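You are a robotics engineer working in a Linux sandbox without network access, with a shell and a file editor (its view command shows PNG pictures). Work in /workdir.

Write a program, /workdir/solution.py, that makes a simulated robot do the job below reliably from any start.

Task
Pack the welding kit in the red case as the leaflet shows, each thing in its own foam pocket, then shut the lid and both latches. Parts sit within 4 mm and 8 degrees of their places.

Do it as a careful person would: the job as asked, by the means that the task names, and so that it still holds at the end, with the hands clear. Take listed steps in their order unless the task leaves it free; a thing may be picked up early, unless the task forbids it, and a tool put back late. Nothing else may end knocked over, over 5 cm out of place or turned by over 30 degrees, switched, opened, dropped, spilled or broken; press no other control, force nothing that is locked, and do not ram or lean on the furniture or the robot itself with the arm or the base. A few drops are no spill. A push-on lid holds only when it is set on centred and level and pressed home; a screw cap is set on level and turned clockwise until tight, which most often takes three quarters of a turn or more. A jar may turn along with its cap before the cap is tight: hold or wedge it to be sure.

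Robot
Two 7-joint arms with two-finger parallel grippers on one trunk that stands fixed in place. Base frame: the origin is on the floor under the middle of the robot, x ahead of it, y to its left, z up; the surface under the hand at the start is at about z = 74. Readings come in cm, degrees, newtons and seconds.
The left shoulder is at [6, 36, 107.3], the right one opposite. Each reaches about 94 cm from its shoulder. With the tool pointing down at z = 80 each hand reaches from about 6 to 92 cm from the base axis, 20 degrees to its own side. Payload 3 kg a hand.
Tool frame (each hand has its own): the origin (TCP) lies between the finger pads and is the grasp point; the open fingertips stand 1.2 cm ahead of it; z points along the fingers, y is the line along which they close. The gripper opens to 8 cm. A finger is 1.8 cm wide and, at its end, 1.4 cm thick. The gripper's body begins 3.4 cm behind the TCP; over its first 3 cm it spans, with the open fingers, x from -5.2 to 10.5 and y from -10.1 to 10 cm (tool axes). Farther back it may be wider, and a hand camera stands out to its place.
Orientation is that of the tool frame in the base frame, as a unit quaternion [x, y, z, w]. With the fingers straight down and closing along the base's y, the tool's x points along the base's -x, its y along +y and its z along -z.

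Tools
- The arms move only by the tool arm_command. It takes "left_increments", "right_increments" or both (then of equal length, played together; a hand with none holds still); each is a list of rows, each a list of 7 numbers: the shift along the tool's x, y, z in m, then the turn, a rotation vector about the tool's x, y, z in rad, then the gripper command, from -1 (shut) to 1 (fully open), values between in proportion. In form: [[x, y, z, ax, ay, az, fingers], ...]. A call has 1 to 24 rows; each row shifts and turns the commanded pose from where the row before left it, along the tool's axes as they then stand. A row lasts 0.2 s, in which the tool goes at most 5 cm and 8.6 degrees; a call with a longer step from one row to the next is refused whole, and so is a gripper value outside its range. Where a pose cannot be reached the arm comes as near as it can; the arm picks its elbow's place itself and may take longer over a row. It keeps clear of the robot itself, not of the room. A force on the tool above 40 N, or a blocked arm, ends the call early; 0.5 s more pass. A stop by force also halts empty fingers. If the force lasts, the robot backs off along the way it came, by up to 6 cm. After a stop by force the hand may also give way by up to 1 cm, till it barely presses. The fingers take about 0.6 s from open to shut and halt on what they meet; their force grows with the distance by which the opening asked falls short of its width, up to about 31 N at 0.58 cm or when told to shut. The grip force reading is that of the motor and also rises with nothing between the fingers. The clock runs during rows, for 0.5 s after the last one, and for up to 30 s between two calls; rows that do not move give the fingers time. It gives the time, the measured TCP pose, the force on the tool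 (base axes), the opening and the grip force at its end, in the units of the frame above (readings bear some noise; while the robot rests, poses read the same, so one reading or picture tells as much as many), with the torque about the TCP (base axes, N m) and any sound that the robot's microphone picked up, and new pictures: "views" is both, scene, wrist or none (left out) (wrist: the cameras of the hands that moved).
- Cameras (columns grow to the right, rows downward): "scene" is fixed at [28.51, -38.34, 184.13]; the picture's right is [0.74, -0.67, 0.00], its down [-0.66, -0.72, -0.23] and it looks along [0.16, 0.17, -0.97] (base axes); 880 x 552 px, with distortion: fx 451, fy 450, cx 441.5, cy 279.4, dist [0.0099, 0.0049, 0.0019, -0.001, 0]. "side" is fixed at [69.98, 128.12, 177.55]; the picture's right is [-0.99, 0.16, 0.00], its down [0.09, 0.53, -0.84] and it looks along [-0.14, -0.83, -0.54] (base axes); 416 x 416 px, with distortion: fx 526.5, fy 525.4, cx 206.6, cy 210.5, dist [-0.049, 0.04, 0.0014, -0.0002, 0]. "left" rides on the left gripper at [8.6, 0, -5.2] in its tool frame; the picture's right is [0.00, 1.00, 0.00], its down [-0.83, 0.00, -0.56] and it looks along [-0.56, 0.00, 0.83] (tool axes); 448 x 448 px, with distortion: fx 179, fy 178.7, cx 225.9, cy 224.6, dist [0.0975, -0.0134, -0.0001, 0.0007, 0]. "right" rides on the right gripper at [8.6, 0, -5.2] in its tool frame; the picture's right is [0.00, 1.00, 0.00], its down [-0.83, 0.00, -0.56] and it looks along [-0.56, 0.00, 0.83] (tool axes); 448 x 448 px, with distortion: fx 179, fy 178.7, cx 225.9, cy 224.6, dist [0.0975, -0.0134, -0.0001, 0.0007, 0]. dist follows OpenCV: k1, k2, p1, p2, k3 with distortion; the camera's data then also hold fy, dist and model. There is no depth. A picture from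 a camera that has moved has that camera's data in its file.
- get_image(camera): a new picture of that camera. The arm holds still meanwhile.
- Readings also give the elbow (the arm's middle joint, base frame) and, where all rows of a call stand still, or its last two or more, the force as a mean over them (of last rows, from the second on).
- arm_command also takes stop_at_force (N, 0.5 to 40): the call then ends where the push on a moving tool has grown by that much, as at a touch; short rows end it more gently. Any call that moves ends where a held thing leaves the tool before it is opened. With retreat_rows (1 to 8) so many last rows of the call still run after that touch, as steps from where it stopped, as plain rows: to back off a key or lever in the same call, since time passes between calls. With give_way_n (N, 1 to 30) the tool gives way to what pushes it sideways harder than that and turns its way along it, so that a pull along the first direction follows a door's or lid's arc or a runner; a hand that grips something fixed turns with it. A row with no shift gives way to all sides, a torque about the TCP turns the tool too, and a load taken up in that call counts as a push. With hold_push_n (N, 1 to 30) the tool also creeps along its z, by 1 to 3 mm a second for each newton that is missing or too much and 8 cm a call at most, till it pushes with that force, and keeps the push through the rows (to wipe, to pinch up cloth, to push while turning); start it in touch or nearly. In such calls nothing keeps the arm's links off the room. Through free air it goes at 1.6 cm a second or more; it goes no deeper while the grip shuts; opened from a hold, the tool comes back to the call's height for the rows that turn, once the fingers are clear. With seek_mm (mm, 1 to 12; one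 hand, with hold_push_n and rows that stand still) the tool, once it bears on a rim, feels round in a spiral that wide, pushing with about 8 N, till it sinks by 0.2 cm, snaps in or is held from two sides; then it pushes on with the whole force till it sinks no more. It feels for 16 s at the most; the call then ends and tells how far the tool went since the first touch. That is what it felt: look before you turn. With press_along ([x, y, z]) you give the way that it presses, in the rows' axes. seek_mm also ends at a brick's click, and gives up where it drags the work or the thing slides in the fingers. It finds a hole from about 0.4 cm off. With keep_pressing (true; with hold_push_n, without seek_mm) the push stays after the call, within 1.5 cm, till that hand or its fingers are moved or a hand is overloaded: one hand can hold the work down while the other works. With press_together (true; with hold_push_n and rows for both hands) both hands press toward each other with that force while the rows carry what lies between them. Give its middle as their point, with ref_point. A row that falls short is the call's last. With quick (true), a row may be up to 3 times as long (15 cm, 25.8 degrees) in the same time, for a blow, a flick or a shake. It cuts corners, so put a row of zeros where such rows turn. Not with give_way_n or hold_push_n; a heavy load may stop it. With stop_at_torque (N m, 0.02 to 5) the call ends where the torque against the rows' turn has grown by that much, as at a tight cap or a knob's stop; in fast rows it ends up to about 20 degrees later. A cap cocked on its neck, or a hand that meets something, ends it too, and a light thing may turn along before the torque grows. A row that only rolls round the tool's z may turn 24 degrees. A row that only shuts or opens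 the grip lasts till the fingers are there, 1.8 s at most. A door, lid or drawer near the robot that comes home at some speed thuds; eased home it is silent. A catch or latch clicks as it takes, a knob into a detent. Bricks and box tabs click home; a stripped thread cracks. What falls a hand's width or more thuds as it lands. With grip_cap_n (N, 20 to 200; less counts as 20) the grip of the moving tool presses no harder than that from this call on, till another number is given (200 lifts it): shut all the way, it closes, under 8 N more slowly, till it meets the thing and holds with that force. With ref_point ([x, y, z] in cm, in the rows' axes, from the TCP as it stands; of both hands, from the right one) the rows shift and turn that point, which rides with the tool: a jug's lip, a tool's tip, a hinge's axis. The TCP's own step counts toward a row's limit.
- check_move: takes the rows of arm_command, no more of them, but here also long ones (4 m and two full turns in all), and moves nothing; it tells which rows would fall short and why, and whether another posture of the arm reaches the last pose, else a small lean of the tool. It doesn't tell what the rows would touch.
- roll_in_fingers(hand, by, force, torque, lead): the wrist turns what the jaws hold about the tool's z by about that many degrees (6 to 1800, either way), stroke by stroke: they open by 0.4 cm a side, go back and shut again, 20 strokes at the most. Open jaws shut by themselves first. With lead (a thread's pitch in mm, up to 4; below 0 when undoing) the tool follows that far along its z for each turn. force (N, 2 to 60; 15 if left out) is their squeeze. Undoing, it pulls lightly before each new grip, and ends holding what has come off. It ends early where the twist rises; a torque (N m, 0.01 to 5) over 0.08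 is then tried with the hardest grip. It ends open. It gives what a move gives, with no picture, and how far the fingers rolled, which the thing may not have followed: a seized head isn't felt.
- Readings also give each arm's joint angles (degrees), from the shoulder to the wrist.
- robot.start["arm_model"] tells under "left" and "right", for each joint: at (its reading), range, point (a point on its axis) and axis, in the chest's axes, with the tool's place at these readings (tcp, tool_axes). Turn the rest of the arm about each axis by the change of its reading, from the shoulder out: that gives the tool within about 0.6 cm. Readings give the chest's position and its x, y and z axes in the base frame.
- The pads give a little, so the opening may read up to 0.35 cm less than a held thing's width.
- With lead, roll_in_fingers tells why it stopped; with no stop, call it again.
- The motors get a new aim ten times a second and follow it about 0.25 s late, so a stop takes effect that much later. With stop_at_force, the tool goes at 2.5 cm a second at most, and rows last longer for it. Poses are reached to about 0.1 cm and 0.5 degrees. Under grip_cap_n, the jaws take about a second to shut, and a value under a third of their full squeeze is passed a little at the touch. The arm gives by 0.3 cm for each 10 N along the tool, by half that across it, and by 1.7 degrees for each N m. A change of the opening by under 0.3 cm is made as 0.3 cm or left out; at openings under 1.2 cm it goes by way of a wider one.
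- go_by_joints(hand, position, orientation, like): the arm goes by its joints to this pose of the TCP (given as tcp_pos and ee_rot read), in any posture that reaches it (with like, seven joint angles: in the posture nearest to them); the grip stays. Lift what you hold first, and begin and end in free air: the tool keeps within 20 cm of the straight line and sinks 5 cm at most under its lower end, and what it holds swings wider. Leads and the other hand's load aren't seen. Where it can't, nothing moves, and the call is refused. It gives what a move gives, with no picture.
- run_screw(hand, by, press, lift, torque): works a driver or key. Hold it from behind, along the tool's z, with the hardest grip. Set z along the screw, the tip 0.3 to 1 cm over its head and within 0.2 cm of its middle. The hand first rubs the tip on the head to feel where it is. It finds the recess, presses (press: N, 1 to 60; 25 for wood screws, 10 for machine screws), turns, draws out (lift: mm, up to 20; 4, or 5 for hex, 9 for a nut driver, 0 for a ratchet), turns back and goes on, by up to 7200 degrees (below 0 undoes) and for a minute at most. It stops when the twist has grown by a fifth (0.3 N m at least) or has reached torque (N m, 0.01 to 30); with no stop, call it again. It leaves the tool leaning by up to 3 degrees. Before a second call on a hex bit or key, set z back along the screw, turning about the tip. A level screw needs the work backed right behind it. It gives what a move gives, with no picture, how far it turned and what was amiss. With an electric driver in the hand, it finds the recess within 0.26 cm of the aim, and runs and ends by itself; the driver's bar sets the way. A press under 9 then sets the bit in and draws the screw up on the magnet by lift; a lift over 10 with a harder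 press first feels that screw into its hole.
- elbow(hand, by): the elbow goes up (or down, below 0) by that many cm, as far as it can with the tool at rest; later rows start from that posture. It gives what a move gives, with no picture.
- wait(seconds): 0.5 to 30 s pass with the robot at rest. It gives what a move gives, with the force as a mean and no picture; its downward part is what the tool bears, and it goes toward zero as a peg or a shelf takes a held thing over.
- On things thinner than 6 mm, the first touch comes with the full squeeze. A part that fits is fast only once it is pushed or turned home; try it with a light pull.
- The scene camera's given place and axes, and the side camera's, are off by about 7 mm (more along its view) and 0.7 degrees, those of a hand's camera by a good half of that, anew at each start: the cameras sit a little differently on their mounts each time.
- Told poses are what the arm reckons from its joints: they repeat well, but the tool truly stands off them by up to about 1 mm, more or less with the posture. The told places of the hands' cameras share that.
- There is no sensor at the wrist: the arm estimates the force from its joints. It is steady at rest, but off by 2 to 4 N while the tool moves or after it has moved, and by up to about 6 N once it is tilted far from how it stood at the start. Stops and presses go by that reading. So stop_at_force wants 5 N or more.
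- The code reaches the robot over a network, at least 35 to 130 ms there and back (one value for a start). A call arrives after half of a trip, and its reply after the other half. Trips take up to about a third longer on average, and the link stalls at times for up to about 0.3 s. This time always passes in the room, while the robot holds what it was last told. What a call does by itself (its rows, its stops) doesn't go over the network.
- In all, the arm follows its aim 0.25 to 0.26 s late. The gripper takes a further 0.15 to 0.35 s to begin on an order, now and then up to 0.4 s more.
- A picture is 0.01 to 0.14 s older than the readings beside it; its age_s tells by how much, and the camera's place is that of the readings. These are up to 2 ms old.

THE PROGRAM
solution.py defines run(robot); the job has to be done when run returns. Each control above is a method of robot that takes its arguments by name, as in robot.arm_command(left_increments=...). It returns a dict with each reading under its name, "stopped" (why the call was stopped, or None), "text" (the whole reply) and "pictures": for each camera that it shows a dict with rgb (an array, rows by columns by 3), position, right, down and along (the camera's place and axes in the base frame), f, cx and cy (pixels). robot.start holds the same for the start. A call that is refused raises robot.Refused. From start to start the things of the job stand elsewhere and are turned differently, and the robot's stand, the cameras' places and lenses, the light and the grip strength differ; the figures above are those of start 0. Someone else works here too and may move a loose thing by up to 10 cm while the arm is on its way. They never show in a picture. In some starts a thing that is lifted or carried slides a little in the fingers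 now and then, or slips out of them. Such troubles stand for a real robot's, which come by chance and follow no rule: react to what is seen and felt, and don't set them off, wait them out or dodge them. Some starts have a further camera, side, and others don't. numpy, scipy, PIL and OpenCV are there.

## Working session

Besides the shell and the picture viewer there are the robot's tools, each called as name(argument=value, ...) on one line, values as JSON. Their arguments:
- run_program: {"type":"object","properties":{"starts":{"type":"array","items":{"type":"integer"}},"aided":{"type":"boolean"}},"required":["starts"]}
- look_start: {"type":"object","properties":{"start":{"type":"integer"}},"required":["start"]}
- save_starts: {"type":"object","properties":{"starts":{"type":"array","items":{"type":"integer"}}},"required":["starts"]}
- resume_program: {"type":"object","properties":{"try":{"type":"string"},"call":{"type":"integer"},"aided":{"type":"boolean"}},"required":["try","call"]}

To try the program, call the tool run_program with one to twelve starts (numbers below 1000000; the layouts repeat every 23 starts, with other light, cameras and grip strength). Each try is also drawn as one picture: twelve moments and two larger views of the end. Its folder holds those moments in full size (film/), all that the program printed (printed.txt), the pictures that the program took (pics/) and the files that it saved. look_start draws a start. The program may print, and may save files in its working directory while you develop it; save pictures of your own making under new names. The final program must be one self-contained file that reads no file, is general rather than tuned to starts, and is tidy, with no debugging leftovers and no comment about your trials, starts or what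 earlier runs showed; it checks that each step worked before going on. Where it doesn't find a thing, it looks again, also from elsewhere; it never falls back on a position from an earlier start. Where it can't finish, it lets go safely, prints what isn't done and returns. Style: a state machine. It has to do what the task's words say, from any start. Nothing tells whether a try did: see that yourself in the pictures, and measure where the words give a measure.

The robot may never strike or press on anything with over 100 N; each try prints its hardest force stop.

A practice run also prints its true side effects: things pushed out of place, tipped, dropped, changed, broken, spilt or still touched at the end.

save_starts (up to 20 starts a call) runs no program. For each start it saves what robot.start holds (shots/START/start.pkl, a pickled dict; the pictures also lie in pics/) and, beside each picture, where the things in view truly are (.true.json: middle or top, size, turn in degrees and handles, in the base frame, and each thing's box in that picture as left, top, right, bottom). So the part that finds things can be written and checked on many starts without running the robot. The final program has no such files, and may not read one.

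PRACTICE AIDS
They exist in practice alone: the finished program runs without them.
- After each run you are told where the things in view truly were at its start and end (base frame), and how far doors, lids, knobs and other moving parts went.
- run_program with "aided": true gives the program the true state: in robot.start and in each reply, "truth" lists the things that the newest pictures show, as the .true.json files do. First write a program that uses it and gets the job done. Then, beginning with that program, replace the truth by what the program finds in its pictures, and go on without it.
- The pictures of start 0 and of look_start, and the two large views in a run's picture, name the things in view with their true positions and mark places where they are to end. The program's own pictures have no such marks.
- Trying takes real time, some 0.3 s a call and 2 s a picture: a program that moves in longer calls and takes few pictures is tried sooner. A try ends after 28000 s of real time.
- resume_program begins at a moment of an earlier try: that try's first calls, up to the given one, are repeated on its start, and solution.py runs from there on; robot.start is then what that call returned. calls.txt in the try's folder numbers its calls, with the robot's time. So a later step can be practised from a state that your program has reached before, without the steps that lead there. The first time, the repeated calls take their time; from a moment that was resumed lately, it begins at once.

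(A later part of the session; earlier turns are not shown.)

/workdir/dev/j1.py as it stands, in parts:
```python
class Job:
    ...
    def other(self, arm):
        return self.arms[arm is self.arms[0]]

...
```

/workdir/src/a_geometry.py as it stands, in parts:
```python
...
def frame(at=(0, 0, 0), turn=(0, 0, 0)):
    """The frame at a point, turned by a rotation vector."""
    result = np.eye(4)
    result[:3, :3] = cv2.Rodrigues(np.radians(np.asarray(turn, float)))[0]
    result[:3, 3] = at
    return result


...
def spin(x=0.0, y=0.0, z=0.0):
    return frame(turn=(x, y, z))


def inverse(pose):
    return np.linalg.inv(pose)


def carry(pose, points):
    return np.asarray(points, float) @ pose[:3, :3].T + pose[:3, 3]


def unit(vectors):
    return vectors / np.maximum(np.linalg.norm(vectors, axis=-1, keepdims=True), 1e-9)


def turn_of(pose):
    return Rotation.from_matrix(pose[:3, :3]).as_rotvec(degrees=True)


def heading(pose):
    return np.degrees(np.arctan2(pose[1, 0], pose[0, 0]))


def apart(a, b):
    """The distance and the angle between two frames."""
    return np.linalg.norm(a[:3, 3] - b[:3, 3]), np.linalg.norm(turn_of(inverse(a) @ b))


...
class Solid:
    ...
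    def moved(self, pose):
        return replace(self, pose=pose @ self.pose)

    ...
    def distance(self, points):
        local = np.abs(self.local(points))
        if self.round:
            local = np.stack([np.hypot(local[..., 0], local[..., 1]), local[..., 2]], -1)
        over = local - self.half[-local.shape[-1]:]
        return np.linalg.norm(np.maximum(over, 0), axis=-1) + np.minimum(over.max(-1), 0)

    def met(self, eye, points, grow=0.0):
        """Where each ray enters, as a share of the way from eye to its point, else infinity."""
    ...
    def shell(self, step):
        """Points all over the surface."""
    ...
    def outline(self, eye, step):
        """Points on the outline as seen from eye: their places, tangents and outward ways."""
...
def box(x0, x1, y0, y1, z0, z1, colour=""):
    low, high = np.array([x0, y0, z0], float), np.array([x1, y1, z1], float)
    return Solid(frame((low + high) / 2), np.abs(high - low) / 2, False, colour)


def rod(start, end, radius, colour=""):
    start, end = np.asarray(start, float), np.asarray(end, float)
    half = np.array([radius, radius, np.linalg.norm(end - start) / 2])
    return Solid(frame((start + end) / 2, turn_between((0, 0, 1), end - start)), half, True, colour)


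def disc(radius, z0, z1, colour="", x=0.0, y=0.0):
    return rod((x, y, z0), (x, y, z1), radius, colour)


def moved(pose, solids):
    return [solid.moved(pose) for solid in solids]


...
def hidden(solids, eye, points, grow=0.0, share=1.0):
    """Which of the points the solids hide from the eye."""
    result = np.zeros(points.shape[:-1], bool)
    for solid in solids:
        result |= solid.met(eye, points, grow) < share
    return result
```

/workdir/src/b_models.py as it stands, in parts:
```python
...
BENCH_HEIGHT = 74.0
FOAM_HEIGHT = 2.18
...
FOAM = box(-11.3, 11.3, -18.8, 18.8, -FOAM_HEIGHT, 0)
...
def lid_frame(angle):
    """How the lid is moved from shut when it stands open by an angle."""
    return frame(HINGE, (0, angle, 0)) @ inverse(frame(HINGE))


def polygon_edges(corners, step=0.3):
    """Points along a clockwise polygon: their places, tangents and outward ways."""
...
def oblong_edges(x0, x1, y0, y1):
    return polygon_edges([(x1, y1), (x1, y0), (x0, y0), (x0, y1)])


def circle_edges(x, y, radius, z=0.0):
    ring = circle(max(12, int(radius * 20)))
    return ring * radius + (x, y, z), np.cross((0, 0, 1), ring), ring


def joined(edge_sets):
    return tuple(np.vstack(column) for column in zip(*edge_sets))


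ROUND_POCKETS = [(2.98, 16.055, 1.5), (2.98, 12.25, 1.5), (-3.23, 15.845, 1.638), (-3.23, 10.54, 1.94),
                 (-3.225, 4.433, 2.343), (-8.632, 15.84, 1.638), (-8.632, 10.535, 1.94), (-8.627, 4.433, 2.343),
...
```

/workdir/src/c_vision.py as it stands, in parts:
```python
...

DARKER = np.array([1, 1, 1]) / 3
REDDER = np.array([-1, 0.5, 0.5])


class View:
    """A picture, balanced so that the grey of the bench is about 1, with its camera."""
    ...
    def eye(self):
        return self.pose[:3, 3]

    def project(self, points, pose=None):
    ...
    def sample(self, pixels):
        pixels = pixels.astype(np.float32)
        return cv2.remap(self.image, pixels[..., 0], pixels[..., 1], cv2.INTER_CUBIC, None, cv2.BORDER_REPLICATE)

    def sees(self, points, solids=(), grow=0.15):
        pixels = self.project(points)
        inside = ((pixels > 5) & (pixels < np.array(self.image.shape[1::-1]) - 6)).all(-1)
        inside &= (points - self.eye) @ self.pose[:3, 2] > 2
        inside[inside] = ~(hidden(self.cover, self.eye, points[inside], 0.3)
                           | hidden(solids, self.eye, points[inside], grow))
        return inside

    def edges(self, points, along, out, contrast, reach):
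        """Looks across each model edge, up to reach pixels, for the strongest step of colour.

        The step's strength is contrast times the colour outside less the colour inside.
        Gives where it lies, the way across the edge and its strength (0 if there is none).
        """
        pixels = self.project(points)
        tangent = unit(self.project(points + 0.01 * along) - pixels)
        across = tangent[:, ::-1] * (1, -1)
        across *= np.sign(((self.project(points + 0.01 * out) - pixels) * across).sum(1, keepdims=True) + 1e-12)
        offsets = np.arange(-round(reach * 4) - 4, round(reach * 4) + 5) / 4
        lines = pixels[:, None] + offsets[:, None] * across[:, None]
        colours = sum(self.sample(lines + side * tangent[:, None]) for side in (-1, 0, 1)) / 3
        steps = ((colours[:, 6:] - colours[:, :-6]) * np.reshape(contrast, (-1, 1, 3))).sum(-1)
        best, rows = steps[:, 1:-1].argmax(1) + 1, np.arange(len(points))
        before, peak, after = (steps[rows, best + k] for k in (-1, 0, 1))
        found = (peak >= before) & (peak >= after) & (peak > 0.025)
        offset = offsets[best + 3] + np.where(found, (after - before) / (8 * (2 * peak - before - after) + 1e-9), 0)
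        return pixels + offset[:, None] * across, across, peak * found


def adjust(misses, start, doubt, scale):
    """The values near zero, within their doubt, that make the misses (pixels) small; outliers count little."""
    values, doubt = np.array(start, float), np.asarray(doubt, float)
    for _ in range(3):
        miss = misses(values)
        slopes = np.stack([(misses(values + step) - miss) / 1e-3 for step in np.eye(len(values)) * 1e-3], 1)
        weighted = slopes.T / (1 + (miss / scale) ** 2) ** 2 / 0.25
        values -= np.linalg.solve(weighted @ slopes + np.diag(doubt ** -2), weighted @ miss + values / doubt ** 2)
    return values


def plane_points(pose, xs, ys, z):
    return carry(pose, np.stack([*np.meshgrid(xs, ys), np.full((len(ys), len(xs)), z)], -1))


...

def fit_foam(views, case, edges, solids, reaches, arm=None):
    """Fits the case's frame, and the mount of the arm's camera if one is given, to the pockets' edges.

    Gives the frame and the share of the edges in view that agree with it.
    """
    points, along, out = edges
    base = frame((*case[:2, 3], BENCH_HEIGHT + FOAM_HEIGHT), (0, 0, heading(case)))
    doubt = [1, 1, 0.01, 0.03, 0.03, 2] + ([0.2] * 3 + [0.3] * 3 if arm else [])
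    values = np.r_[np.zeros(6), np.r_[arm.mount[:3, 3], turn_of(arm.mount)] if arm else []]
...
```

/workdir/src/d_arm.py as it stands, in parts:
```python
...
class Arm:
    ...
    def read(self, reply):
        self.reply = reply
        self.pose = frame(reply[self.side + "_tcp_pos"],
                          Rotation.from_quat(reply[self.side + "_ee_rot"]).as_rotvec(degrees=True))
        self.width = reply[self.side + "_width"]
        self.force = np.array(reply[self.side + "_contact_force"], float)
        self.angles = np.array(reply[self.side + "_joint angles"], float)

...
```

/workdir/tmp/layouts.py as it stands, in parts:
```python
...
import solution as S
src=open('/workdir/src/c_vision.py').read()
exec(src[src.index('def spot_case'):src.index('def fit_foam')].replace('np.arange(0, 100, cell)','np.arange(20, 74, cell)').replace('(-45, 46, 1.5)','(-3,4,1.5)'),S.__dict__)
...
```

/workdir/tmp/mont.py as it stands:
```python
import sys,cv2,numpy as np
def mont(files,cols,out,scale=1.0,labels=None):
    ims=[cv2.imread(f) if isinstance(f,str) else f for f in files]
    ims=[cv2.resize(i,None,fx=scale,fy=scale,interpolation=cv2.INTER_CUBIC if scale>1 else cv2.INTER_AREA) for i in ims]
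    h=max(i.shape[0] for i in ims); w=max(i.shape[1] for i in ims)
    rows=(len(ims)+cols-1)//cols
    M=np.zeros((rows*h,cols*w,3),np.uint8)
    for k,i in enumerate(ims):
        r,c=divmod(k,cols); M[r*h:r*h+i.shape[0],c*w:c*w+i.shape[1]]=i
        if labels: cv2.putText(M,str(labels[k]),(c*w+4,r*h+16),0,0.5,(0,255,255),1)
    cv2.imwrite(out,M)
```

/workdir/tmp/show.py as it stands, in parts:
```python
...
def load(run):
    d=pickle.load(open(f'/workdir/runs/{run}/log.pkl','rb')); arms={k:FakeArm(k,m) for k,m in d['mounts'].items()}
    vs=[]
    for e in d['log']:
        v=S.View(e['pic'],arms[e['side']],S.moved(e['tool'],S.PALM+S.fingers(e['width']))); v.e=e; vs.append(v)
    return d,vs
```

View /workdir/tmp/m.png

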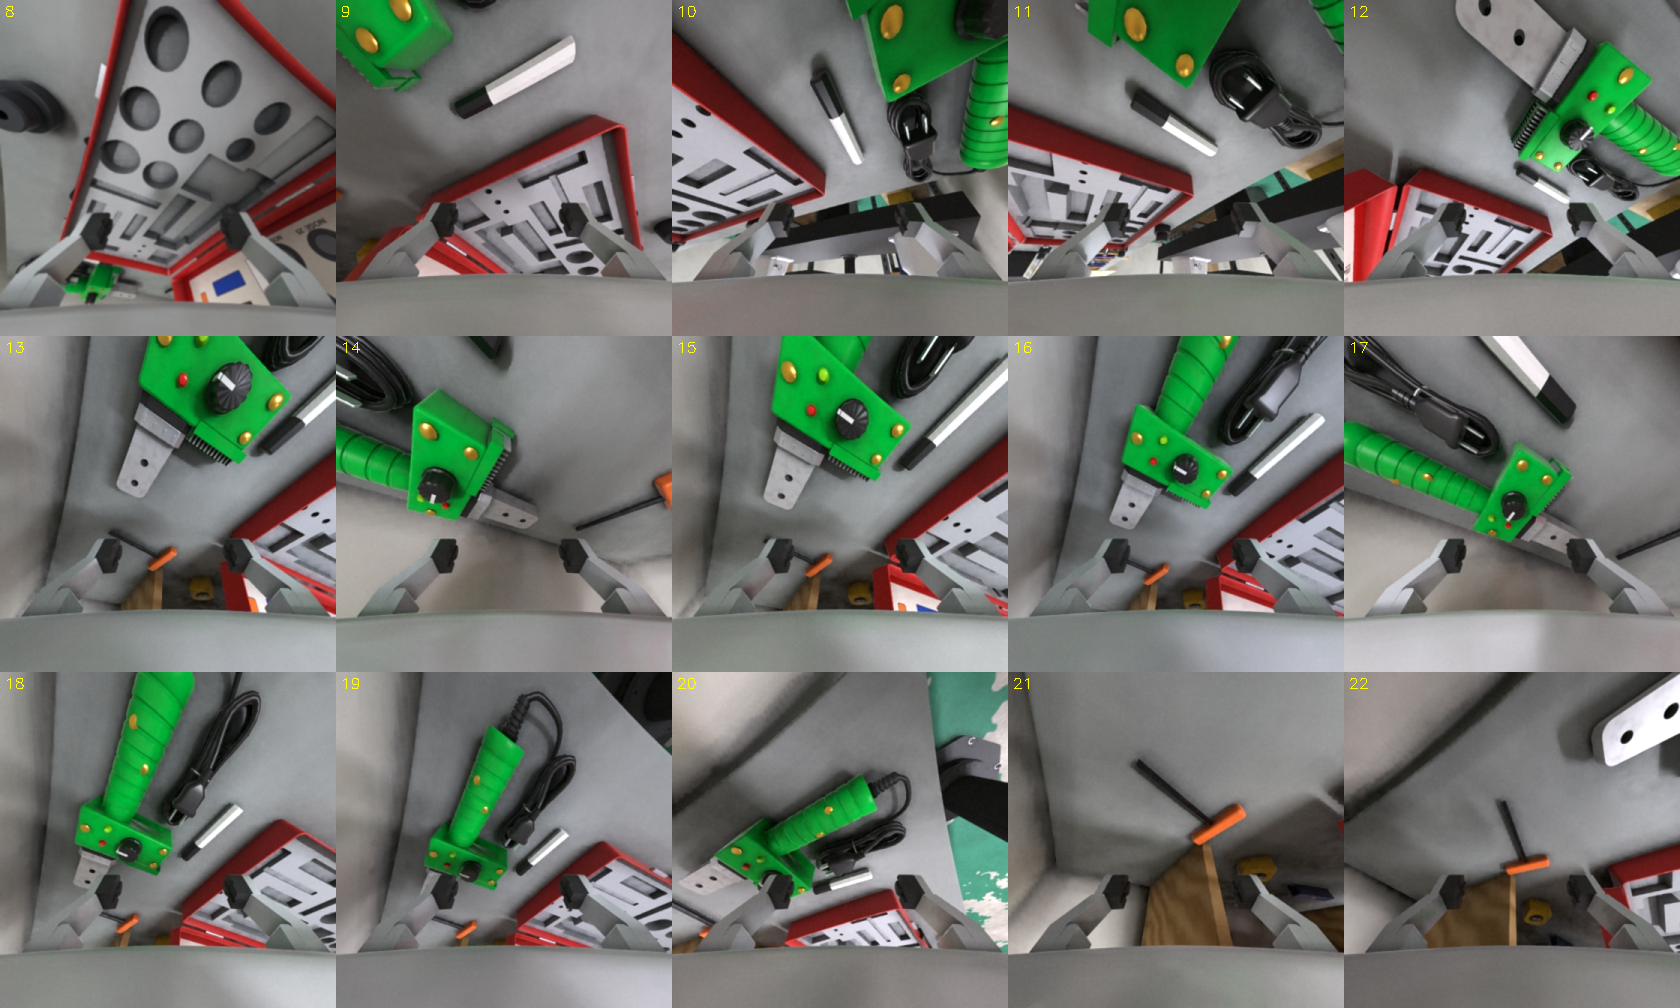

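```bash
cd /workdir && cp -r src tmp/src_old1 && python3 - <<'E'
p='src/b_models.py'
s=open(p).read()
s=s[:s.index('ROUND_POCKETS')]
s+='''def painted(edges, colour):
    """Edges, with the colour that lies inside them."""
    return (*edges, np.tile(CONTRASTS[colour], (len(edges[0]), 1)))


# ---------------------------------------------------------------------------- the kit

# How the colour just outside a thing differs from its own. The fourth figure takes a step of either sign.
CONTRASTS = {"dark": (0.33, 0.33, 0.33, 0), "white": (-0.33, -0.33, -0.33, 0), "metal": (0, 0, 0, 1),
             "blue": (0.6, 0.3, -0.9, 0), "yellow": (-0.3, -0.3, 0.6, 0), "orange": (-0.7, 0.25, 0.45, 0),
             "green": (0.45, -0.9, 0.45, 0), "wood": (-1, 0, 1, 0)}


@dataclass
class Grip:
    """Where the fingertips take a part, and how wide it is there. At yaw 0 they close along its y."""
    at: tuple
    width: float
    yaws: tuple = tuple(range(0, 360, 15))


@dataclass(eq=False)
class Kind:
    """A sort of part: its shape, the marks on its top, its grips and its pockets (x, y, yaw)."""
    name: str
    solids: list
    marks: list
    grips: list
    pockets: list
    depth: float
    repeat: float = 0.0
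    outlines: list = None

    def __post_init__(self):
        self.shell = np.vstack([solid.shell(0.5) for solid in self.solids])
        self.height = self.shell[:, 2].max()
        self.radius = np.hypot(*self.shell[:, :2].T).max()
        self.outlines = self.outlines or [circle_edges(x, y, self.radius + 0.06) for x, y, _ in self.pockets]

    def edges(self, eye):
        """The edges that show from eye."""
        found, step = [], float(np.clip(self.radius / 8, 0.12, 0.5))
        for solid in self.solids:
            if solid.colour:
                edges = painted(solid.outline(eye, step), solid.colour)
                others = [other for other in self.solids if other is not solid]
                found.append([column[~hidden(others, eye, edges[0], -0.01, np.inf)] for column in edges])
        for edges in self.marks:
            found.append([column[~hidden(self.solids, eye, edges[0], -0.02)] for column in edges])
        return joined(found)


def spot(radius, z, colour, x=0.0, y=0.0):
    return painted(circle_edges(x, y, radius, z), colour)


def cup(size, radius, height, bore, y):
    return Kind(f"{size} cup die", [disc(radius, 0, height, "dark")], [spot(bore, height, "dark")],
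                [Grip((0, 0, 2.0), 2 * radius)], [(-3.23, y, 0)], 1.8)


def nose(size, radius, shoulder, height, tip, y):
    return Kind(f"{size} nose die", [disc(radius, 0, shoulder, "dark"), disc(tip, shoulder, height, "dark")],
                [spot(0.41, height, "dark")], [Grip((0, 0, shoulder + 0.3), 2 * tip)], [(-8.63, y, 0)], 1.8)


WELDER = Kind(
    "welder",
    [box(-5.35, -0.6, -4.65, 4.98, 0.1, 4.3, "green"), rod((-0.6, 2.45, 2.1), (11.1, 2.45, 2.1), 1.77, "green"),
     box(-6.7, -4.5, -5.2, 0, 0.3, 4.1), box(-7.45, -5.35, 0.2, 4.7, 0.4, 3.8),
     box(-14.65, -7.45, 0.6, 4.2, 1.4, 2.85), box(0.7, 13.2, -5, -1.6, 0, 2.8), box(11.1, 14.6, -2, 3.2, 1, 3),
     disc(1.35, 4.3, 5.9, "", -2.7, -0.15)], [],
    [Grip((-3.6, -0.85, 2.4), 6.2, (90, 270))], [(5.55, 3.48, -90)], 1.8, 360,
    [polygon_edges([(9.9, 18.22), (9.9, 11.07), (10.41, 11.07), (10.41, 8.95), (10.81, 8.95), (10.81, 3.9),
                    (9.92, 3.9), (9.92, -7.86), (8.86, -7.86), (8.86, -11.26), (3.51, -11.26), (3.51, -9.76),
                    (0.46, -9.76), (0.46, 2.91), (3.81, 2.91), (3.81, -7.78), (6.05, -7.78), (6.05, 3.9),
                    (0.19, 3.9), (0.19, 10.33), (5.56, 10.33), (5.56, 11.07), (6.07, 11.07), (6.07, 18.22)])])
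CUPS = [cup("small", 1.58, 3.1, 1.1, 15.845), cup("medium", 1.88, 3.2, 1.35, 10.54),
        cup("large", 2.28, 3.42, 1.69, 4.433)]
NOSES = [nose("small", 1.58, 1.88, 3.48, 0.91, 15.84), nose("medium", 1.88, 2.0, 3.6, 1.18, 10.535),
         nose("large", 2.28, 2.05, 3.78, 1.53, 4.433)]
COUPLER = Kind("coupler", [disc(1.44, 0, 3.4)], [spot(1.44, 3.4, "white"), spot(0.98, 3.4, "dark")],
               [Grip((0, 0, 2.0), 2.88)], [(2.98, 16.055, 0), (2.98, 12.25, 0)], 1.8)
BOLT = Kind("bolt", [disc(0.3, 0, 2.5, "metal"), disc(0.65, 2.5, 3.3, "metal")], [spot(0.33, 3.3, "dark")],
            [Grip((0, 0, 2.2), 1.3)], [(2.185, y, 0) for y in (-12.785, -14.988, -17.19)], 1.8,
            outlines=[circle_edges(2.185, y, 0.39) for y in (-12.785, -14.988, -17.19)])
TAPE = Kind(
    "tape measure",
    [box(-2.45, 2.45, -2.45, 0.25, 0, 2.6, "yellow"), disc(2.2, 0, 2.6, "yellow", 0.25, 0.25),
     disc(1.3, 0, 2.6, "yellow", -1.15, 1.15), box(-2.45, 0.25, 0, 1.15, 0, 2.6, "yellow"),
     box(-1.15, 0.25, 0, 2.45, 0, 2.6, "yellow")], [spot(1.46, 2.6, "dark")],
    [Grip((0, -0.4, 1.4), 4.9, (90, 270)), Grip((-0.4, 0, 1.4), 4.9, (0, 180))], [(7.595, -14.99, -90)], 1.8, 360,
    [oblong_edges(5.01, 10.18, -17.58, -12.4)])
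MARKER = Kind(
    "marker", [rod((0, -5, 0.75), (0, 1.8, 0.75), 0.75, "white"), rod((0, 1.8, 0.75), (0, 5, 0.75), 0.75, "dark")], [],
    [Grip((0, y, 0.25), 1.5, (90, 270)) for y in (0, -1.5, 1.5, -3, 3)], [(-5.625, -0.965, -90)], 1.0, 360,
    [oblong_edges(-10.71, -0.54, -1.85, -0.08)])
FOOT = Kind("stand foot", [box(-4, 4, -1, 1, 0, 2.2, "blue")], [spot(0.4, 2.2, "white")],
            [Grip((x, 0, 1.2), 2.0, (0, 180)) for x in (0, -1.5, 1.5, -3, 3)],
            [(-2.02, -8.27, 90), (-8.82, -8.27, 90)], 1.8, 180,
            [oblong_edges(-3.085, -0.96, -12.335, -4.21), oblong_edges(-9.88, -7.755, -12.335, -4.21)])
KEY = Kind(
    "key", [rod((0, -3.6, 0.8), (0, 3.6, 0.8), 0.8, "orange"), rod((0.8, 0, 0.76), (11.2, 0, 0.3), 0.3, "dark")], [],
    [Grip((0, y, 0.3), 1.6, (90, 270)) for y in (-1.9, 1.9)], [(-5.425, -16.275, 90)], 1.0, 360,
    [polygon_edges([(-1.74, -15.39), (-1.74, -17.16), (-9.09, -17.16), (-9.09, -15.39), (-5.88, -15.39),
                    (-5.88, -4.87), (-4.99, -4.87), (-4.99, -15.39)])])
KIT = [WELDER, *CUPS, *NOSES, COUPLER, BOLT, TAPE, MARKER, FOOT, KEY]  # In the order of the leaflet.
BLOCK = Kind("wooden block", [box(-6, 6, -1.25, 1.25, 0, 1.8, "wood")], [], [], [], 0, 180)
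'''
open(p,'w').write(s)

p='src/c_vision.py'
s=open(p).read()
s=s.replace('''DARKER = np.array([1, 1, 1]) / 3
REDDER = np.array([-1, 0.5, 0.5])


''','')
a=s.index('    def edges('); b=s.index('def adjust')
s=s[:a]+'''    def edges(self, points, along, out, contrast, reach):
        """Looks across each model edge, up to reach pixels, for the strongest step of its contrast.

        Gives where that lies, the way across the edge and how clear the step is, from 0 to 1.
        """
        pixels = self.project(points)
        tangent = unit(self.project(points + 0.01 * along) - pixels)
        across = tangent[:, ::-1] * (1, -1)
        across *= np.sign(((self.project(points + 0.01 * out) - pixels) * across).sum(1, keepdims=True) + 1e-12)
        offsets = np.arange(-round(reach * 4) - 4, round(reach * 4) + 5) / 4
        lines = pixels[:, None] + offsets[:, None] * across[:, None]
        colours = sum(self.sample(lines + side * tangent[:, None]) for side in (-1, 0, 1)) / 3
        steps = colours[:, 6:] - colours[:, :-6]
        steps = (steps * contrast[:, None, :3]).sum(-1) + np.abs(steps.mean(-1)) * contrast[:, 3:]
        best, rows = steps[:, 1:-1].argmax(1) + 1, np.arange(len(points))
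        before, peak, after = (steps[rows, best + k] for k in (-1, 0, 1))
        clear = np.clip(peak / (colours.mean((1, 2)) + 0.15) / 0.04 - 0.4, 0, 1) * (peak >= np.maximum(before, after))
        offset = offsets[best + 3] + (clear > 0) * (after - before) / (8 * np.abs(2 * peak - before - after) + 1e-9)
        return pixels + offset[:, None] * across, across, clear


'''+s[b:]
a=s.index('def adjust'); b=s.index('def plane_points')
s=s[:a]+'''def adjust(misses, weights, start, doubt, scale):
    """The values near zero, within their doubt, that make the misses (pixels) small; outliers count little."""
    values = start.copy()
    for _ in range(3):
        miss = misses(values)
        slopes = np.stack([(misses(values + step) - miss) / 1e-3 for step in np.eye(len(values)) * 1e-3], 1)
        weighted = slopes.T * weights / (1 + (miss / scale) ** 2) ** 2
        values -= np.linalg.solve(weighted @ slopes + np.diag(doubt ** -2), weighted @ miss + values / doubt ** 2)
    return values


@dataclass
class Fit:
    """A fitted frame, the share of the edges in view that agree with it, and how many were in view."""
    pose: np.ndarray
    agreement: float = 0.0
    count: int = 0


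def fit(views, model, pose, doubt, reaches, solids=(), axes=np.eye(4), arm=None):
    """Fits a thing's frame to the edges of its model, and the mount of an arm's camera if one is given.

    The doubt tells how far the thing may be shifted along the axes, and turned about them.
    """
    pivot = axes.copy()
    pivot[:3, 3] = pose[:3, 3]
    rest = inverse(pivot) @ pose
    doubt = np.r_[doubt, [0.3] * 3 + [0.5] * 3 if arm else []]
    values = np.r_[np.zeros(6), np.r_[arm.mount[:3, 3], turn_of(arm.mount)] if arm else []]

    def placed(v):
        return pivot @ frame(v[:3], v[3:6]) @ rest

    def misses(v):
        now, mount = placed(v), frame(v[6:9], v[9:]) if arm else None
        return np.concatenate([
            ((view.project(carry(now, points), view.told @ mount if arm else None) - found) * across).sum(1)
            for view, points, found, across, _ in matches])

    for reach in reaches:
        pose, matches = placed(values), []
        for view in views:
            edges = model(carry(inverse(pose), view.eye))
            points, along, out, contrast = (column[view.sees(carry(pose, edges[0]), solids)] for column in edges)
            if len(points):
                matches.append((view, points, *view.edges(
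                    carry(pose, points), along @ pose[:3, :3].T, out @ pose[:3, :3].T, contrast, reach)))
        if not matches:
            return Fit(pose)
        clear = np.concatenate([match[-1] for match in matches])
        values = adjust(misses, 2 * clear, values, doubt, max(0.6, reach / 2))
        if arm:
            arm.mount = frame(values[6:9], values[9:])
    return Fit(placed(values), np.mean(clear * np.clip(2 - np.abs(misses(values)) / 0.5, 0, 1)), len(clear))


'''+s[b:]
s=s[:s.index('def fit_foam')]
open(p,'w').write(s)
E
cat > build.sh <<'E'
#!/bin/bash
cd /workdir && cat src/a_geometry.py src/b_models.py src/c_vision.py src/d_arm.py ${@:-src/e_job.py} > solution.py
E
chmod +x build.sh
cat > tmp/t8.py <<'E'
import sys; sys.path.insert(0,'/workdir/tmp')
from show import *
import time
np.set_printoptions(suppress=True,precision=2)
def top(views,points,solids):
    total,weights=np.zeros(points.shape),np.full(points.shape[:2],1e-9)
    for v in views:
        rays=v.eye-points; far=np.linalg.norm(rays,axis=-1)
        near=(rays[...,2]>0.55*far)&(far<45)
        w=np.zeros(far.shape); w[near]=v.sees(points[near],solids)*(rays[near,2]/far[near])**3*(20/far[near])**2
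        total+=w[...,None]*v.sample(v.project(points)); weights+=w
    return total/weights[...,None],weights
ims=[]
for run in ('010_start12','010_start20'):
    d,vs=load(run); case=d['case']
    solids=S.moved(case,S.FURNITURE+S.TRAY+S.moved(S.lid_frame(105),S.LID))
    for h in (1.6,3.3):
        t=time.time()
        pts=S.plane_points(case,np.arange(-22,44,.2),np.arange(-46,60,.2),h-2.18)
        im,w=top(vs[15:],pts,solids); print(time.time()-t)
        ims.append(np.clip(im*120,0,255).astype(np.uint8).transpose(1,0,2)[::-1,::-1,::-1])
mont(ims,2,'tmp/m.png',1.6)
E
./build.sh /dev/null; python3 tmp/t8.py
```

```text
2.0402674674987793
1.6609244346618652
1.9425880908966064
1.5377190113067627
```

View /workdir/tmp/m.png

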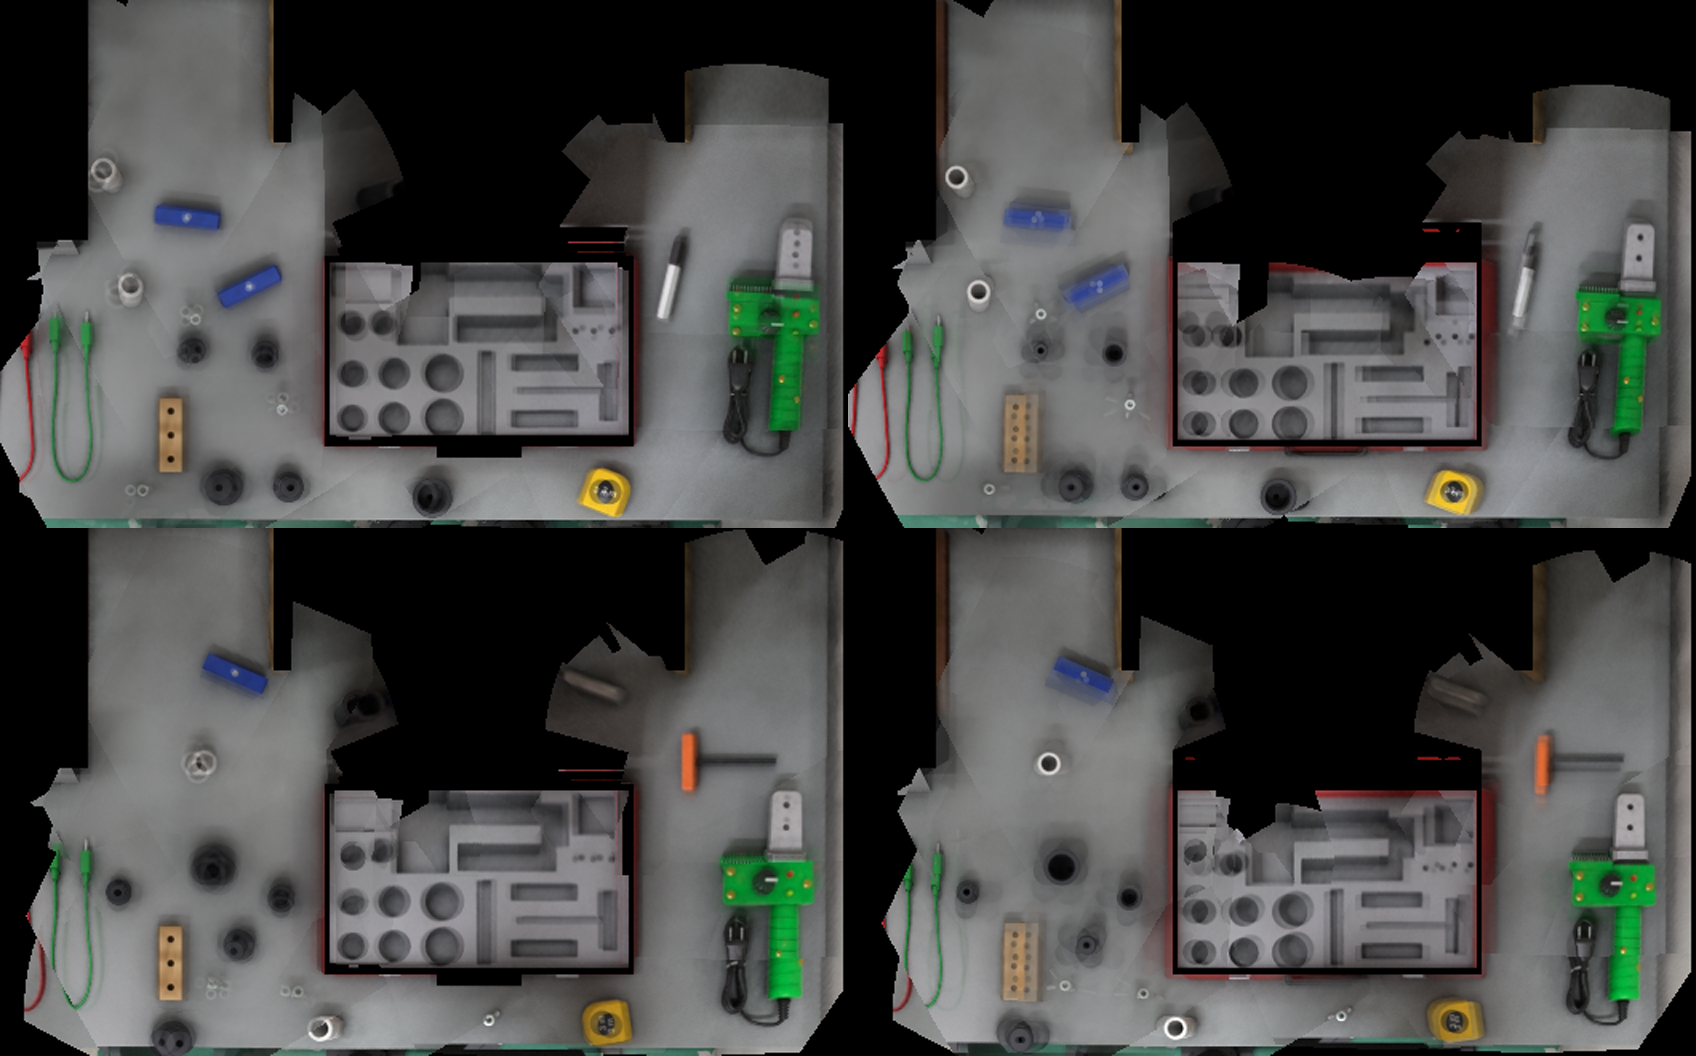

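```bash
cd /workdir && python3 - <<'E'
p='src/b_models.py'
s=open(p).read()
a=s.index('def painted'); 
s=s[:a]+'''def painted(edges, colour):
    """Edges, with the contrast of the colour that lies inside them."""
    return (*edges, np.tile(CONTRASTS[colour], (len(edges[0]), 1)))


# ---------------------------------------------------------------------------- the kit

# How the colour just outside a thing differs from its own. The fourth figure takes a step of either sign.
CONTRASTS = {"dark": (0.33, 0.33, 0.33, 0), "hole": (0.33, 0.33, 0.33, 0), "white": (-0.33, -0.33, -0.33, 0),
             "metal": (0, 0, 0, 1), "blue": (0.6, 0.3, -0.9, 0), "yellow": (-0.3, -0.3, 0.6, 0),
             "orange": (-0.7, 0.25, 0.45, 0), "green": (0.45, -0.9, 0.45, 0), "wood": (-0.7, 0, 0.7, 0)}


@dataclass
class Grip:
    """Where the fingertips take a part, and how wide it is there. At yaw 0 they close along its y."""
    at: tuple
    width: float
    yaws: tuple = tuple(range(0, 360, 15))


@dataclass(eq=False)
class Kind:
    """A sort of part, with its pockets (x, y, yaw). It looks the same after a turn by repeat."""
    name: str
    solids: list
    grips: list
    pockets: list
    depth: float = 1.8
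    repeat: float = 0.0
    outlines: list = None
    focus: float = 1.3

    def __post_init__(self):
        self.shell = np.vstack([solid.shell(0.5) for solid in self.solids])
        self.height = self.shell[:, 2].max()
        self.radius = np.hypot(*self.shell[:, :2].T).max()
        self.outlines = self.outlines or [circle_edges(x, y, self.radius + 0.06) for x, y, _ in self.pockets]

    def edges(self, eye):
        """The edges that show from eye."""
        found = []
        for solid in self.solids:
            if solid.colour:
                edges = painted(solid.outline(eye, np.clip(self.radius / 8, 0.12, 0.5)), solid.colour)
                alike = [other for other in self.solids if other is not solid and other.colour == solid.colour]
                lost = hidden(alike, eye, edges[0], -0.01, np.inf) | hidden(self.solids, eye, edges[0], -0.03)
                found.append([column[~lost] for column in edges])
        return joined(found)


def mark(radius, z, colour):
    return disc(radius, z, z + 0.01, colour)


def cup(size, radius, height, bore, y):
    return Kind(f"{size} cup die", [disc(radius, 0, height, "dark"), mark(bore, height, "hole")],
                [Grip((0, 0, 2.0), 2 * radius)], [(-3.23, y, 0)])


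def nose(size, radius, shoulder, height, tip, y):
    return Kind(f"{size} nose die",
                [disc(radius, 0, shoulder, "dark"), disc(tip, shoulder, height, "dark"), mark(0.41, height, "hole")],
                [Grip((0, 0, shoulder + 0.3), 2 * tip)], [(-8.63, y, 0)])


WELDER = Kind(
    "welder",
    [box(-5.35, -0.6, -4.65, 4.98, 0.1, 4.3, "green"), rod((-0.6, 2.45, 2.1), (11.1, 2.45, 2.1), 1.77, "green"),
     box(-6.7, -4.5, -5.2, 0, 0.3, 4.1), box(-7.45, -5.35, 0.2, 4.7, 0.4, 3.8),
     box(-14.65, -7.45, 0.6, 4.2, 1.4, 2.85), box(0.7, 13.2, -5, -1.6, 0, 2.8), box(11.1, 14.6, -2, 3.2, 1, 3),
     disc(1.35, 4.3, 5.9, "", -2.7, -0.15)],
    [Grip((-3.6, -0.85, 2.4), 6.2, (90, 270))], [(5.55, 3.48, -90)], 1.8, 360,
    [polygon_edges([(9.9, 18.22), (9.9, 11.07), (10.41, 11.07), (10.41, 8.95), (10.81, 8.95), (10.81, 3.9),
                    (9.92, 3.9), (9.92, -7.86), (8.86, -7.86), (8.86, -11.26), (3.51, -11.26), (3.51, -9.76),
                    (0.46, -9.76), (0.46, 2.91), (3.81, 2.91), (3.81, -7.78), (6.05, -7.78), (6.05, 3.9),
                    (0.19, 3.9), (0.19, 10.33), (5.56, 10.33), (5.56, 11.07), (6.07, 11.07), (6.07, 18.22)])], 3.3)
CUPS = [cup("small", 1.58, 3.1, 1.1, 15.845), cup("medium", 1.88, 3.2, 1.35, 10.54),
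        cup("large", 2.28, 3.42, 1.69, 4.433)]
NOSES = [nose("small", 1.58, 1.88, 3.48, 0.91, 15.84), nose("medium", 1.88, 2.0, 3.6, 1.18, 10.535),
         nose("large", 2.28, 2.05, 3.78, 1.53, 4.433)]
COUPLER = Kind("coupler", [disc(1.44, 0, 3.38), mark(1.44, 3.39, "white"), mark(0.98, 3.4, "hole")],
               [Grip((0, 0, 2.0), 2.88)], [(2.98, 16.055, 0), (2.98, 12.25, 0)], focus=3.3)
BOLT = Kind("bolt", [disc(0.3, 0, 2.5, "metal"), disc(0.65, 2.5, 3.3, "metal"), mark(0.33, 3.3, "hole")],
            [Grip((0, 0, 2.2), 1.3)], [(2.185, y, 0) for y in (-12.785, -14.988, -17.19)],
            outlines=[circle_edges(2.185, y, 0.39) for y in (-12.785, -14.988, -17.19)], focus=3.3)
TAPE = Kind(
    "tape measure",
    [box(-2.45, 2.45, -2.45, 0.25, 0, 2.6, "yellow"), disc(2.2, 0, 2.6, "yellow", 0.25, 0.25),
     disc(1.3, 0, 2.6, "yellow", -1.15, 1.15), box(-2.45, 0.25, 0, 1.15, 0, 2.6, "yellow"),
     box(-1.15, 0.25, 0, 2.45, 0, 2.6, "yellow"), mark(1.46, 2.6, "dark")],
    [Grip((0, -0.4, 1.4), 4.9, (90, 270)), Grip((-0.4, 0, 1.4), 4.9, (0, 180))], [(7.595, -14.99, -90)], 1.8, 360,
    [oblong_edges(5.01, 10.18, -17.58, -12.4)])
MARKER = Kind(
    "marker", [rod((0, -5, 0.75), (0, 1.8, 0.75), 0.75, "white"), rod((0, 1.8, 0.75), (0, 5, 0.75), 0.75, "dark")],
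    [Grip((0, y, 0.25), 1.5, (90, 270)) for y in (0, -1.5, 1.5, -3, 3)], [(-5.625, -0.965, -90)], 1.0, 360,
    [oblong_edges(-10.71, -0.54, -1.85, -0.08)])
FOOT = Kind("stand foot", [box(-4, 4, -1, 1, 0, 2.2, "blue"), mark(0.4, 2.2, "white")],
            [Grip((x, 0, 1.2), 2.0, (0, 180)) for x in (0, -1.5, 1.5, -3, 3)],
            [(-2.02, -8.27, 90), (-8.82, -8.27, 90)], 1.8, 180,
            [oblong_edges(-3.085, -0.96, -12.335, -4.21), oblong_edges(-9.88, -7.755, -12.335, -4.21)])
KEY = Kind(
    "key", [rod((0, -3.6, 0.8), (0, 3.6, 0.8), 0.8, "orange"), rod((0.8, 0, 0.76), (11.2, 0, 0.3), 0.3, "dark")],
    [Grip((0, y, 0.3), 1.6, (90, 270)) for y in (-1.9, 1.9)], [(-5.425, -16.275, 90)], 1.0, 360,
    [polygon_edges([(-1.74, -15.39), (-1.74, -17.16), (-9.09, -17.16), (-9.09, -15.39), (-5.88, -15.39),
                    (-5.88, -4.87), (-4.99, -4.87), (-4.99, -15.39)])])
KIT = [WELDER, *CUPS, *NOSES, COUPLER, BOLT, TAPE, MARKER, FOOT, KEY]  # In the order of the leaflet.
BLOCK = Kind("wooden block", [box(-4.6, 4.6, -1.35, 1.35, 0, 1.8, "wood")], [], [], repeat=180)
'''
open(p,'w').write(s)
p='src/c_vision.py'
s=open(p).read()
s+='''class TopView:
    """The views merged into one picture from above, sharp at a height over the bench."""

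    CELL = 0.2

    def __init__(self, views, bench, height, solids):
        xs, ys = np.arange(-21, 46, self.CELL), np.arange(-45, 62, self.CELL)
        points = plane_points(bench, xs, ys, height - FOAM_HEIGHT)
        total, weights = np.zeros(points.shape), np.full(points.shape[:2], 1e-9)
        for view in views:
            far = np.linalg.norm(view.eye - points, axis=-1)
            steep = (view.eye[2] - points[..., 2]) / far
            seen = (steep > 0.45) & (far < 42)
            seen[seen] = view.sees(points[seen], solids)
            weight = seen * steep ** 3 / far ** 2
            total += weight[..., None] * view.sample(view.project(points))
            weights += weight
        nearest = ndimage.distance_transform_edt(weights < 1e-6, return_distances=False, return_indices=True)
        self.shades = np.log(np.maximum(total / weights[..., None], 0) + 0.1)[tuple(nearest)].astype(np.float32)
        self.points, self.seen, self.bench = points, weights >= 1e-6, bench

    def match(self, kind, rest):
        """How well the kind's colours match at each cell, with its frame at rest over that cell."""
        span = np.arange(-1, 1.001, 1 / np.ceil((kind.radius + 3) / self.CELL)) * np.ceil((kind.radius + 3) / self.CELL)
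        points = plane_points(np.eye(4), span * self.CELL, span * self.CELL, 0)
        tops = np.array([solid.moved(rest).met(np.array([0, 0, 1e3]), points) for solid in kind.solids])
        colours = np.array([solid.colour for solid in kind.solids])[tops.argmin(0)]
        score = 0
        for colour in set(colours[np.isfinite(tops.min(0))]) - {""}:
            inside = (colours == colour) & np.isfinite(tops.min(0))
            around = ndimage.binary_dilation(inside, iterations=2 if colour in ("metal", "hole") else 4) & ~inside
            contrast = np.array(CONTRASTS["white" if colour == "metal" else colour][:3], np.float32)
            weight = 0.1 if colour == "hole" and kind.focus < kind.height - 0.5 else 1.0
            score = score + weight * cv2.filter2D(
                self.shades @ contrast, -1, (around / around.sum() - inside / inside.sum()).astype(np.float32))
        return score

    def guesses(self, kind, rest, free, count):
        """Up to count places among the free cells where a part of that kind may rest."""
        yaws = np.arange(0, kind.repeat or (1 if rest[2, 2] > 0.9 else 360), 10)
        scores = np.array([self.match(kind, spin(z=yaw) @ rest) for yaw in yaws])
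        best = scores.max(0) * (self.seen & free)
        rows, columns = np.nonzero((best == ndimage.maximum_filter(best, 13)) & (best > max(0.06, best.max() / 5)))
        for k in np.argsort(-best[rows, columns])[:count]:
            by_yaw = scores[:, rows[k], columns[k]]
            peaks = (by_yaw >= np.maximum(np.roll(by_yaw, 1), np.roll(by_yaw, -1))) & (by_yaw > 0.85 * by_yaw.max())
            for yaw in yaws[peaks][np.argsort(-by_yaw[peaks])[:4]]:
                at = (*self.points[rows[k], columns[k], :2], BENCH_HEIGHT)
                yield frame(at, (0, 0, heading(self.bench) + yaw)) @ rest
'''
open(p,'w').write(s)
E
cat > tmp/t9.py <<'E'
import sys; sys.path.insert(0,'/workdir/tmp')
from show import *
import time
np.set_printoptions(suppress=True,precision=2)
for run in sys.argv[1:]:
    d,vs=load(run); case=d['case']; vs=vs[15:]
    truth={(t['name'],tuple(t['centre'])):t for v in vs for t in v.e['truth'] or []}
    solids=S.moved(case,S.FURNITURE+S.TRAY+S.moved(S.lid_frame(105),S.LID))
    t0=time.time(); tops={h:S.TopView(vs,case,h,solids) for h in (1.3,3.3)}; print(time.time()-t0)
    for kind in S.KIT+[S.BLOCK]:
        top=tops[kind.focus]; free=S.FOAM.moved(case).distance(top.points*(1,1,0)+(0,0,75))>0.5
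        t0=time.time(); out=[]
        for g in top.guesses(kind,np.eye(4),free,8 if kind.radius<3 else 3):
            near=[v for v in vs if np.linalg.norm(v.eye-g[:3,3])<32]
            f=S.fit(near,kind.edges,g,(.5,.5,.03,.3,.3,8),(5,3,2,1.5),solids)
            tt=min(truth.values(),key=lambda t:np.linalg.norm(np.array(t['centre'][:2])-f.pose[:2,3])); e=f.pose[:2,3]-tt['centre'][:2]
            out.append((f.agreement,f"   {f.agreement:.2f} n{f.count} {S.carry(S.inverse(case),f.pose[:3,3])[:2].round(1)} {S.heading(f.pose):.0f} moved {S.apart(g,f.pose)[0]:.2f} "+(f"{tt['name'][:14]} {e} {tt['yaw']}" if np.abs(e).max()<1.5 else '')))
        print(kind.name,round(time.time()-t0,1),len(out)); print('\n'.join(o[1] for o in sorted(out)[::-1][:len(kind.pockets)+1]))
E
./build.sh /dev/null; python3 tmp/t9.py 010_start12 010_start20
```

```text
4.103036880493164
welder 2.0 3
   0.50 n274 [  1.5 -36.1] 177 moved 0.36 finished welde [ 0.12 -0.1 ] 177.0
   0.17 n150 [ -6.3 -40.6] -2 moved 0.49 
small cup die 0.6 8
   0.87 n590 [-0.3 26.6] -1 moved 0.35 small cup die [ 0.1  -0.11] -43.0
   0.54 n31 [12.8 17.5] 0 moved 0.26 
medium cup die 0.8 8
   0.51 n283 [-17.   23.8] -0 moved 0.06 medium nose di [ 0.   -0.11] -57.0
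   0.31 n77 [ 13.2 -17.8] 0 moved 0.45 
large cup die 0.5 8
   0.47 n357 [-17.   31.9] -6 moved 0.13 large nose die [ 0.03 -0.16] -77.0
   0.29 n282 [-16.5  23.7] 0 moved 0.14 medium nose di [ 0.5  -0.26] -57.0
small nose die 0.6 8
   0.57 n449 [-0.3 26.6] 3 moved 0.16 small cup die [ 0.1  -0.11] -43.0
   0.56 n32 [12.4 17.5] 0 moved 0.44 
medium nose die 0.8 8
   0.88 n210 [-17.   23.8] 8 moved 0.04 medium nose di [ 0.02 -0.11] -57.0
   0.41 n154 [-18.4   5.9] -5 moved 0.26 large cup die [-0.02 -0.27] -119.0
large nose die 0.8 8
   0.88 n265 [-17.   31.9] -10 moved 0.07 large nose die [ 0.04 -0.17] -77.0
   0.41 n143 [-18.2   6.1] -1 moved 0.14 large cup die [ 0.18 -0.  ] -119.0
coupler 0.6 8
   0.96 n176 [21.7 46.3] 3 moved 0.12 white trial co [-0.03 -0.12] -166.0
   0.95 n340 [ 7.5 43.6] -1 moved 0.08 white trial co [-0.01 -0.05] 6.0
   0.23 n440 [-0.3 26.6] -1 moved 0.10 small cup die [ 0.16 -0.14] -43.0
bolt 0.8 8
   0.71 n482 [ 4.6 35.8] 9 moved 0.05 die bolt [ 0.06 -0.03] -108.0
   0.32 n170 [ -0.8 -32.7] 1 moved 0.13 
   0.28 n549 [ 0.1 35.8] 2 moved 0.11 small nose die [-0.01 -0.08] -76.0
   0.26 n84 [-21.   -6.8] 0 moved 0.15 
tape measure 1.8 12
   0.73 n169 [-17.6 -15.8] -112 moved 0.36 yellow tape me [0.07 0.02] -111.0
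   0.58 n175 [-17.6 -15.8] 160 moved 0.36 yellow tape me [0.04 0.02] -111.0
marker 0.9 3
   0.64 n182 [  9.1 -23.7] -104 moved 0.31 pipe marker [ 0.12 -0.02] -103.0
   0.15 n54 [-20.7   8.1] 110 moved 0.10 
stand foot 0.9 5
   0.85 n320 [16.7 36.4] 83 moved 0.13 blue stand foo [ 0.02 -0.08] -97.0
   0.81 n256 [ 8.1 28.7] 117 moved 0.15 blue stand foo [ 0.04 -0.04] 117.0
   0.14 n86 [ -3.5 -37.7] 5 moved 0.13 
key 1.0 3
   0.32 n102 [-11.1 -19.4] 0 moved 0.14 
   0.23 n158 [  1.7 -19.7] 178 moved 0.28 
wooden block 0.3 3
   0.09 n97 [-19.7 -17.3] -0 moved 0.08 
3.9322774410247803
welder 1.8 3
   0.36 n178 [ -3.7 -35.4] 177 moved 0.31 finished welde [ 0.29 -0.01] 180.0
   0.26 n184 [ -5.8 -35.4] 179 moved 0.61 
small cup die 0.7 8
   0.85 n623 [-2.4 24.7] 7 moved 0.21 small cup die [ 0.01 -0.18] 16.0
   0.47 n322 [-1.6 45.1] 6 moved 0.06 small nose die [ 0.07 -0.13] 77.0
medium cup die 0.7 8
   0.53 n626 [-8.2 30. ] -1 moved 0.23 medium nose di [-0.05 -0.16] -79.0
   0.39 n55 [13.  17.3] 0 moved 0.39 
large cup die 0.7 8
   0.88 n675 [ 1.5 33.2] 1 moved 0.12 large cup die [-0.03 -0.19] 146.0
   0.32 n61 [13.8 17. ] 0 moved 0.37 
small nose die 0.8 8
   0.92 n246 [-1.6 45. ] 3 moved 0.06 small nose die [ 0.05 -0.13] 77.0
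   0.71 n10 [22.2 13.1] 0 moved 0.51 
medium nose die 0.8 8
   0.91 n472 [-8.2 30. ] 8 moved 0.25 medium nose di [-0.05 -0.16] -79.0
   0.38 n25 [21.7 14.2] 0 moved 0.10 
large nose die 0.9 8
   0.60 n497 [ 1.5 33.2] 5 moved 0.11 large cup die [-0.02 -0.19] 146.0
   0.37 n77 [13.1 16.9] 0 moved 0.53 
coupler 0.7 8
   0.86 n440 [14.4 34.8] 7 moved 0.09 white trial co [-0.08 -0.11] -25.0
   0.77 n100 [-18.6  18.9] 1 moved 0.09 white trial co [-0.02 -0.18] -114.0
   0.27 n25 [15.3 17.9] 0 moved 0.44 
bolt 0.8 8
   0.71 n252 [-14.3  22.9] -6 moved 0.13 die bolt [ 0.02 -0.14] -123.0
   0.61 n123 [-17.2  -1.8] 4 moved 0.03 die bolt [0.04 0.  ] -66.0
   0.45 n172 [ -6.6 -31. ] -5 moved 0.05 
   0.29 n538 [-8.3 30. ] 1 moved 0.06 medium nose di [-0.06 -0.2 ] -79.0
tape measure 2.2 12
   0.17 n84 [-15.4 -31.4] 110 moved 0.40 
   0.16 n84 [-15.4 -31.4] 10 moved 0.40 
marker 0.8 3
   0.35 n80 [-12.1 -33.8] 73 moved 0.06 
   0.22 n77 [-12.8 -38.3] 90 moved 0.06 
stand foot 0.9 5
   0.93 n182 [25.6 30.5] 67 moved 0.20 blue stand foo [ 0.03 -0.16] -113.0
   0.10 n140 [ -0.4 -36.8] 154 moved 0.42 
   0.09 n134 [ -0.3 -36.8] 63 moved 0.35 
key 1.0 3
   0.59 n282 [ 14.7 -25.9] -90 moved 0.28 
   0.21 n181 [  0.4 -37. ] 179 moved 0.18 
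wooden block 0.4 3
   0.31 n97 [ -7.6 -35. ] -1 moved 0.25 
```

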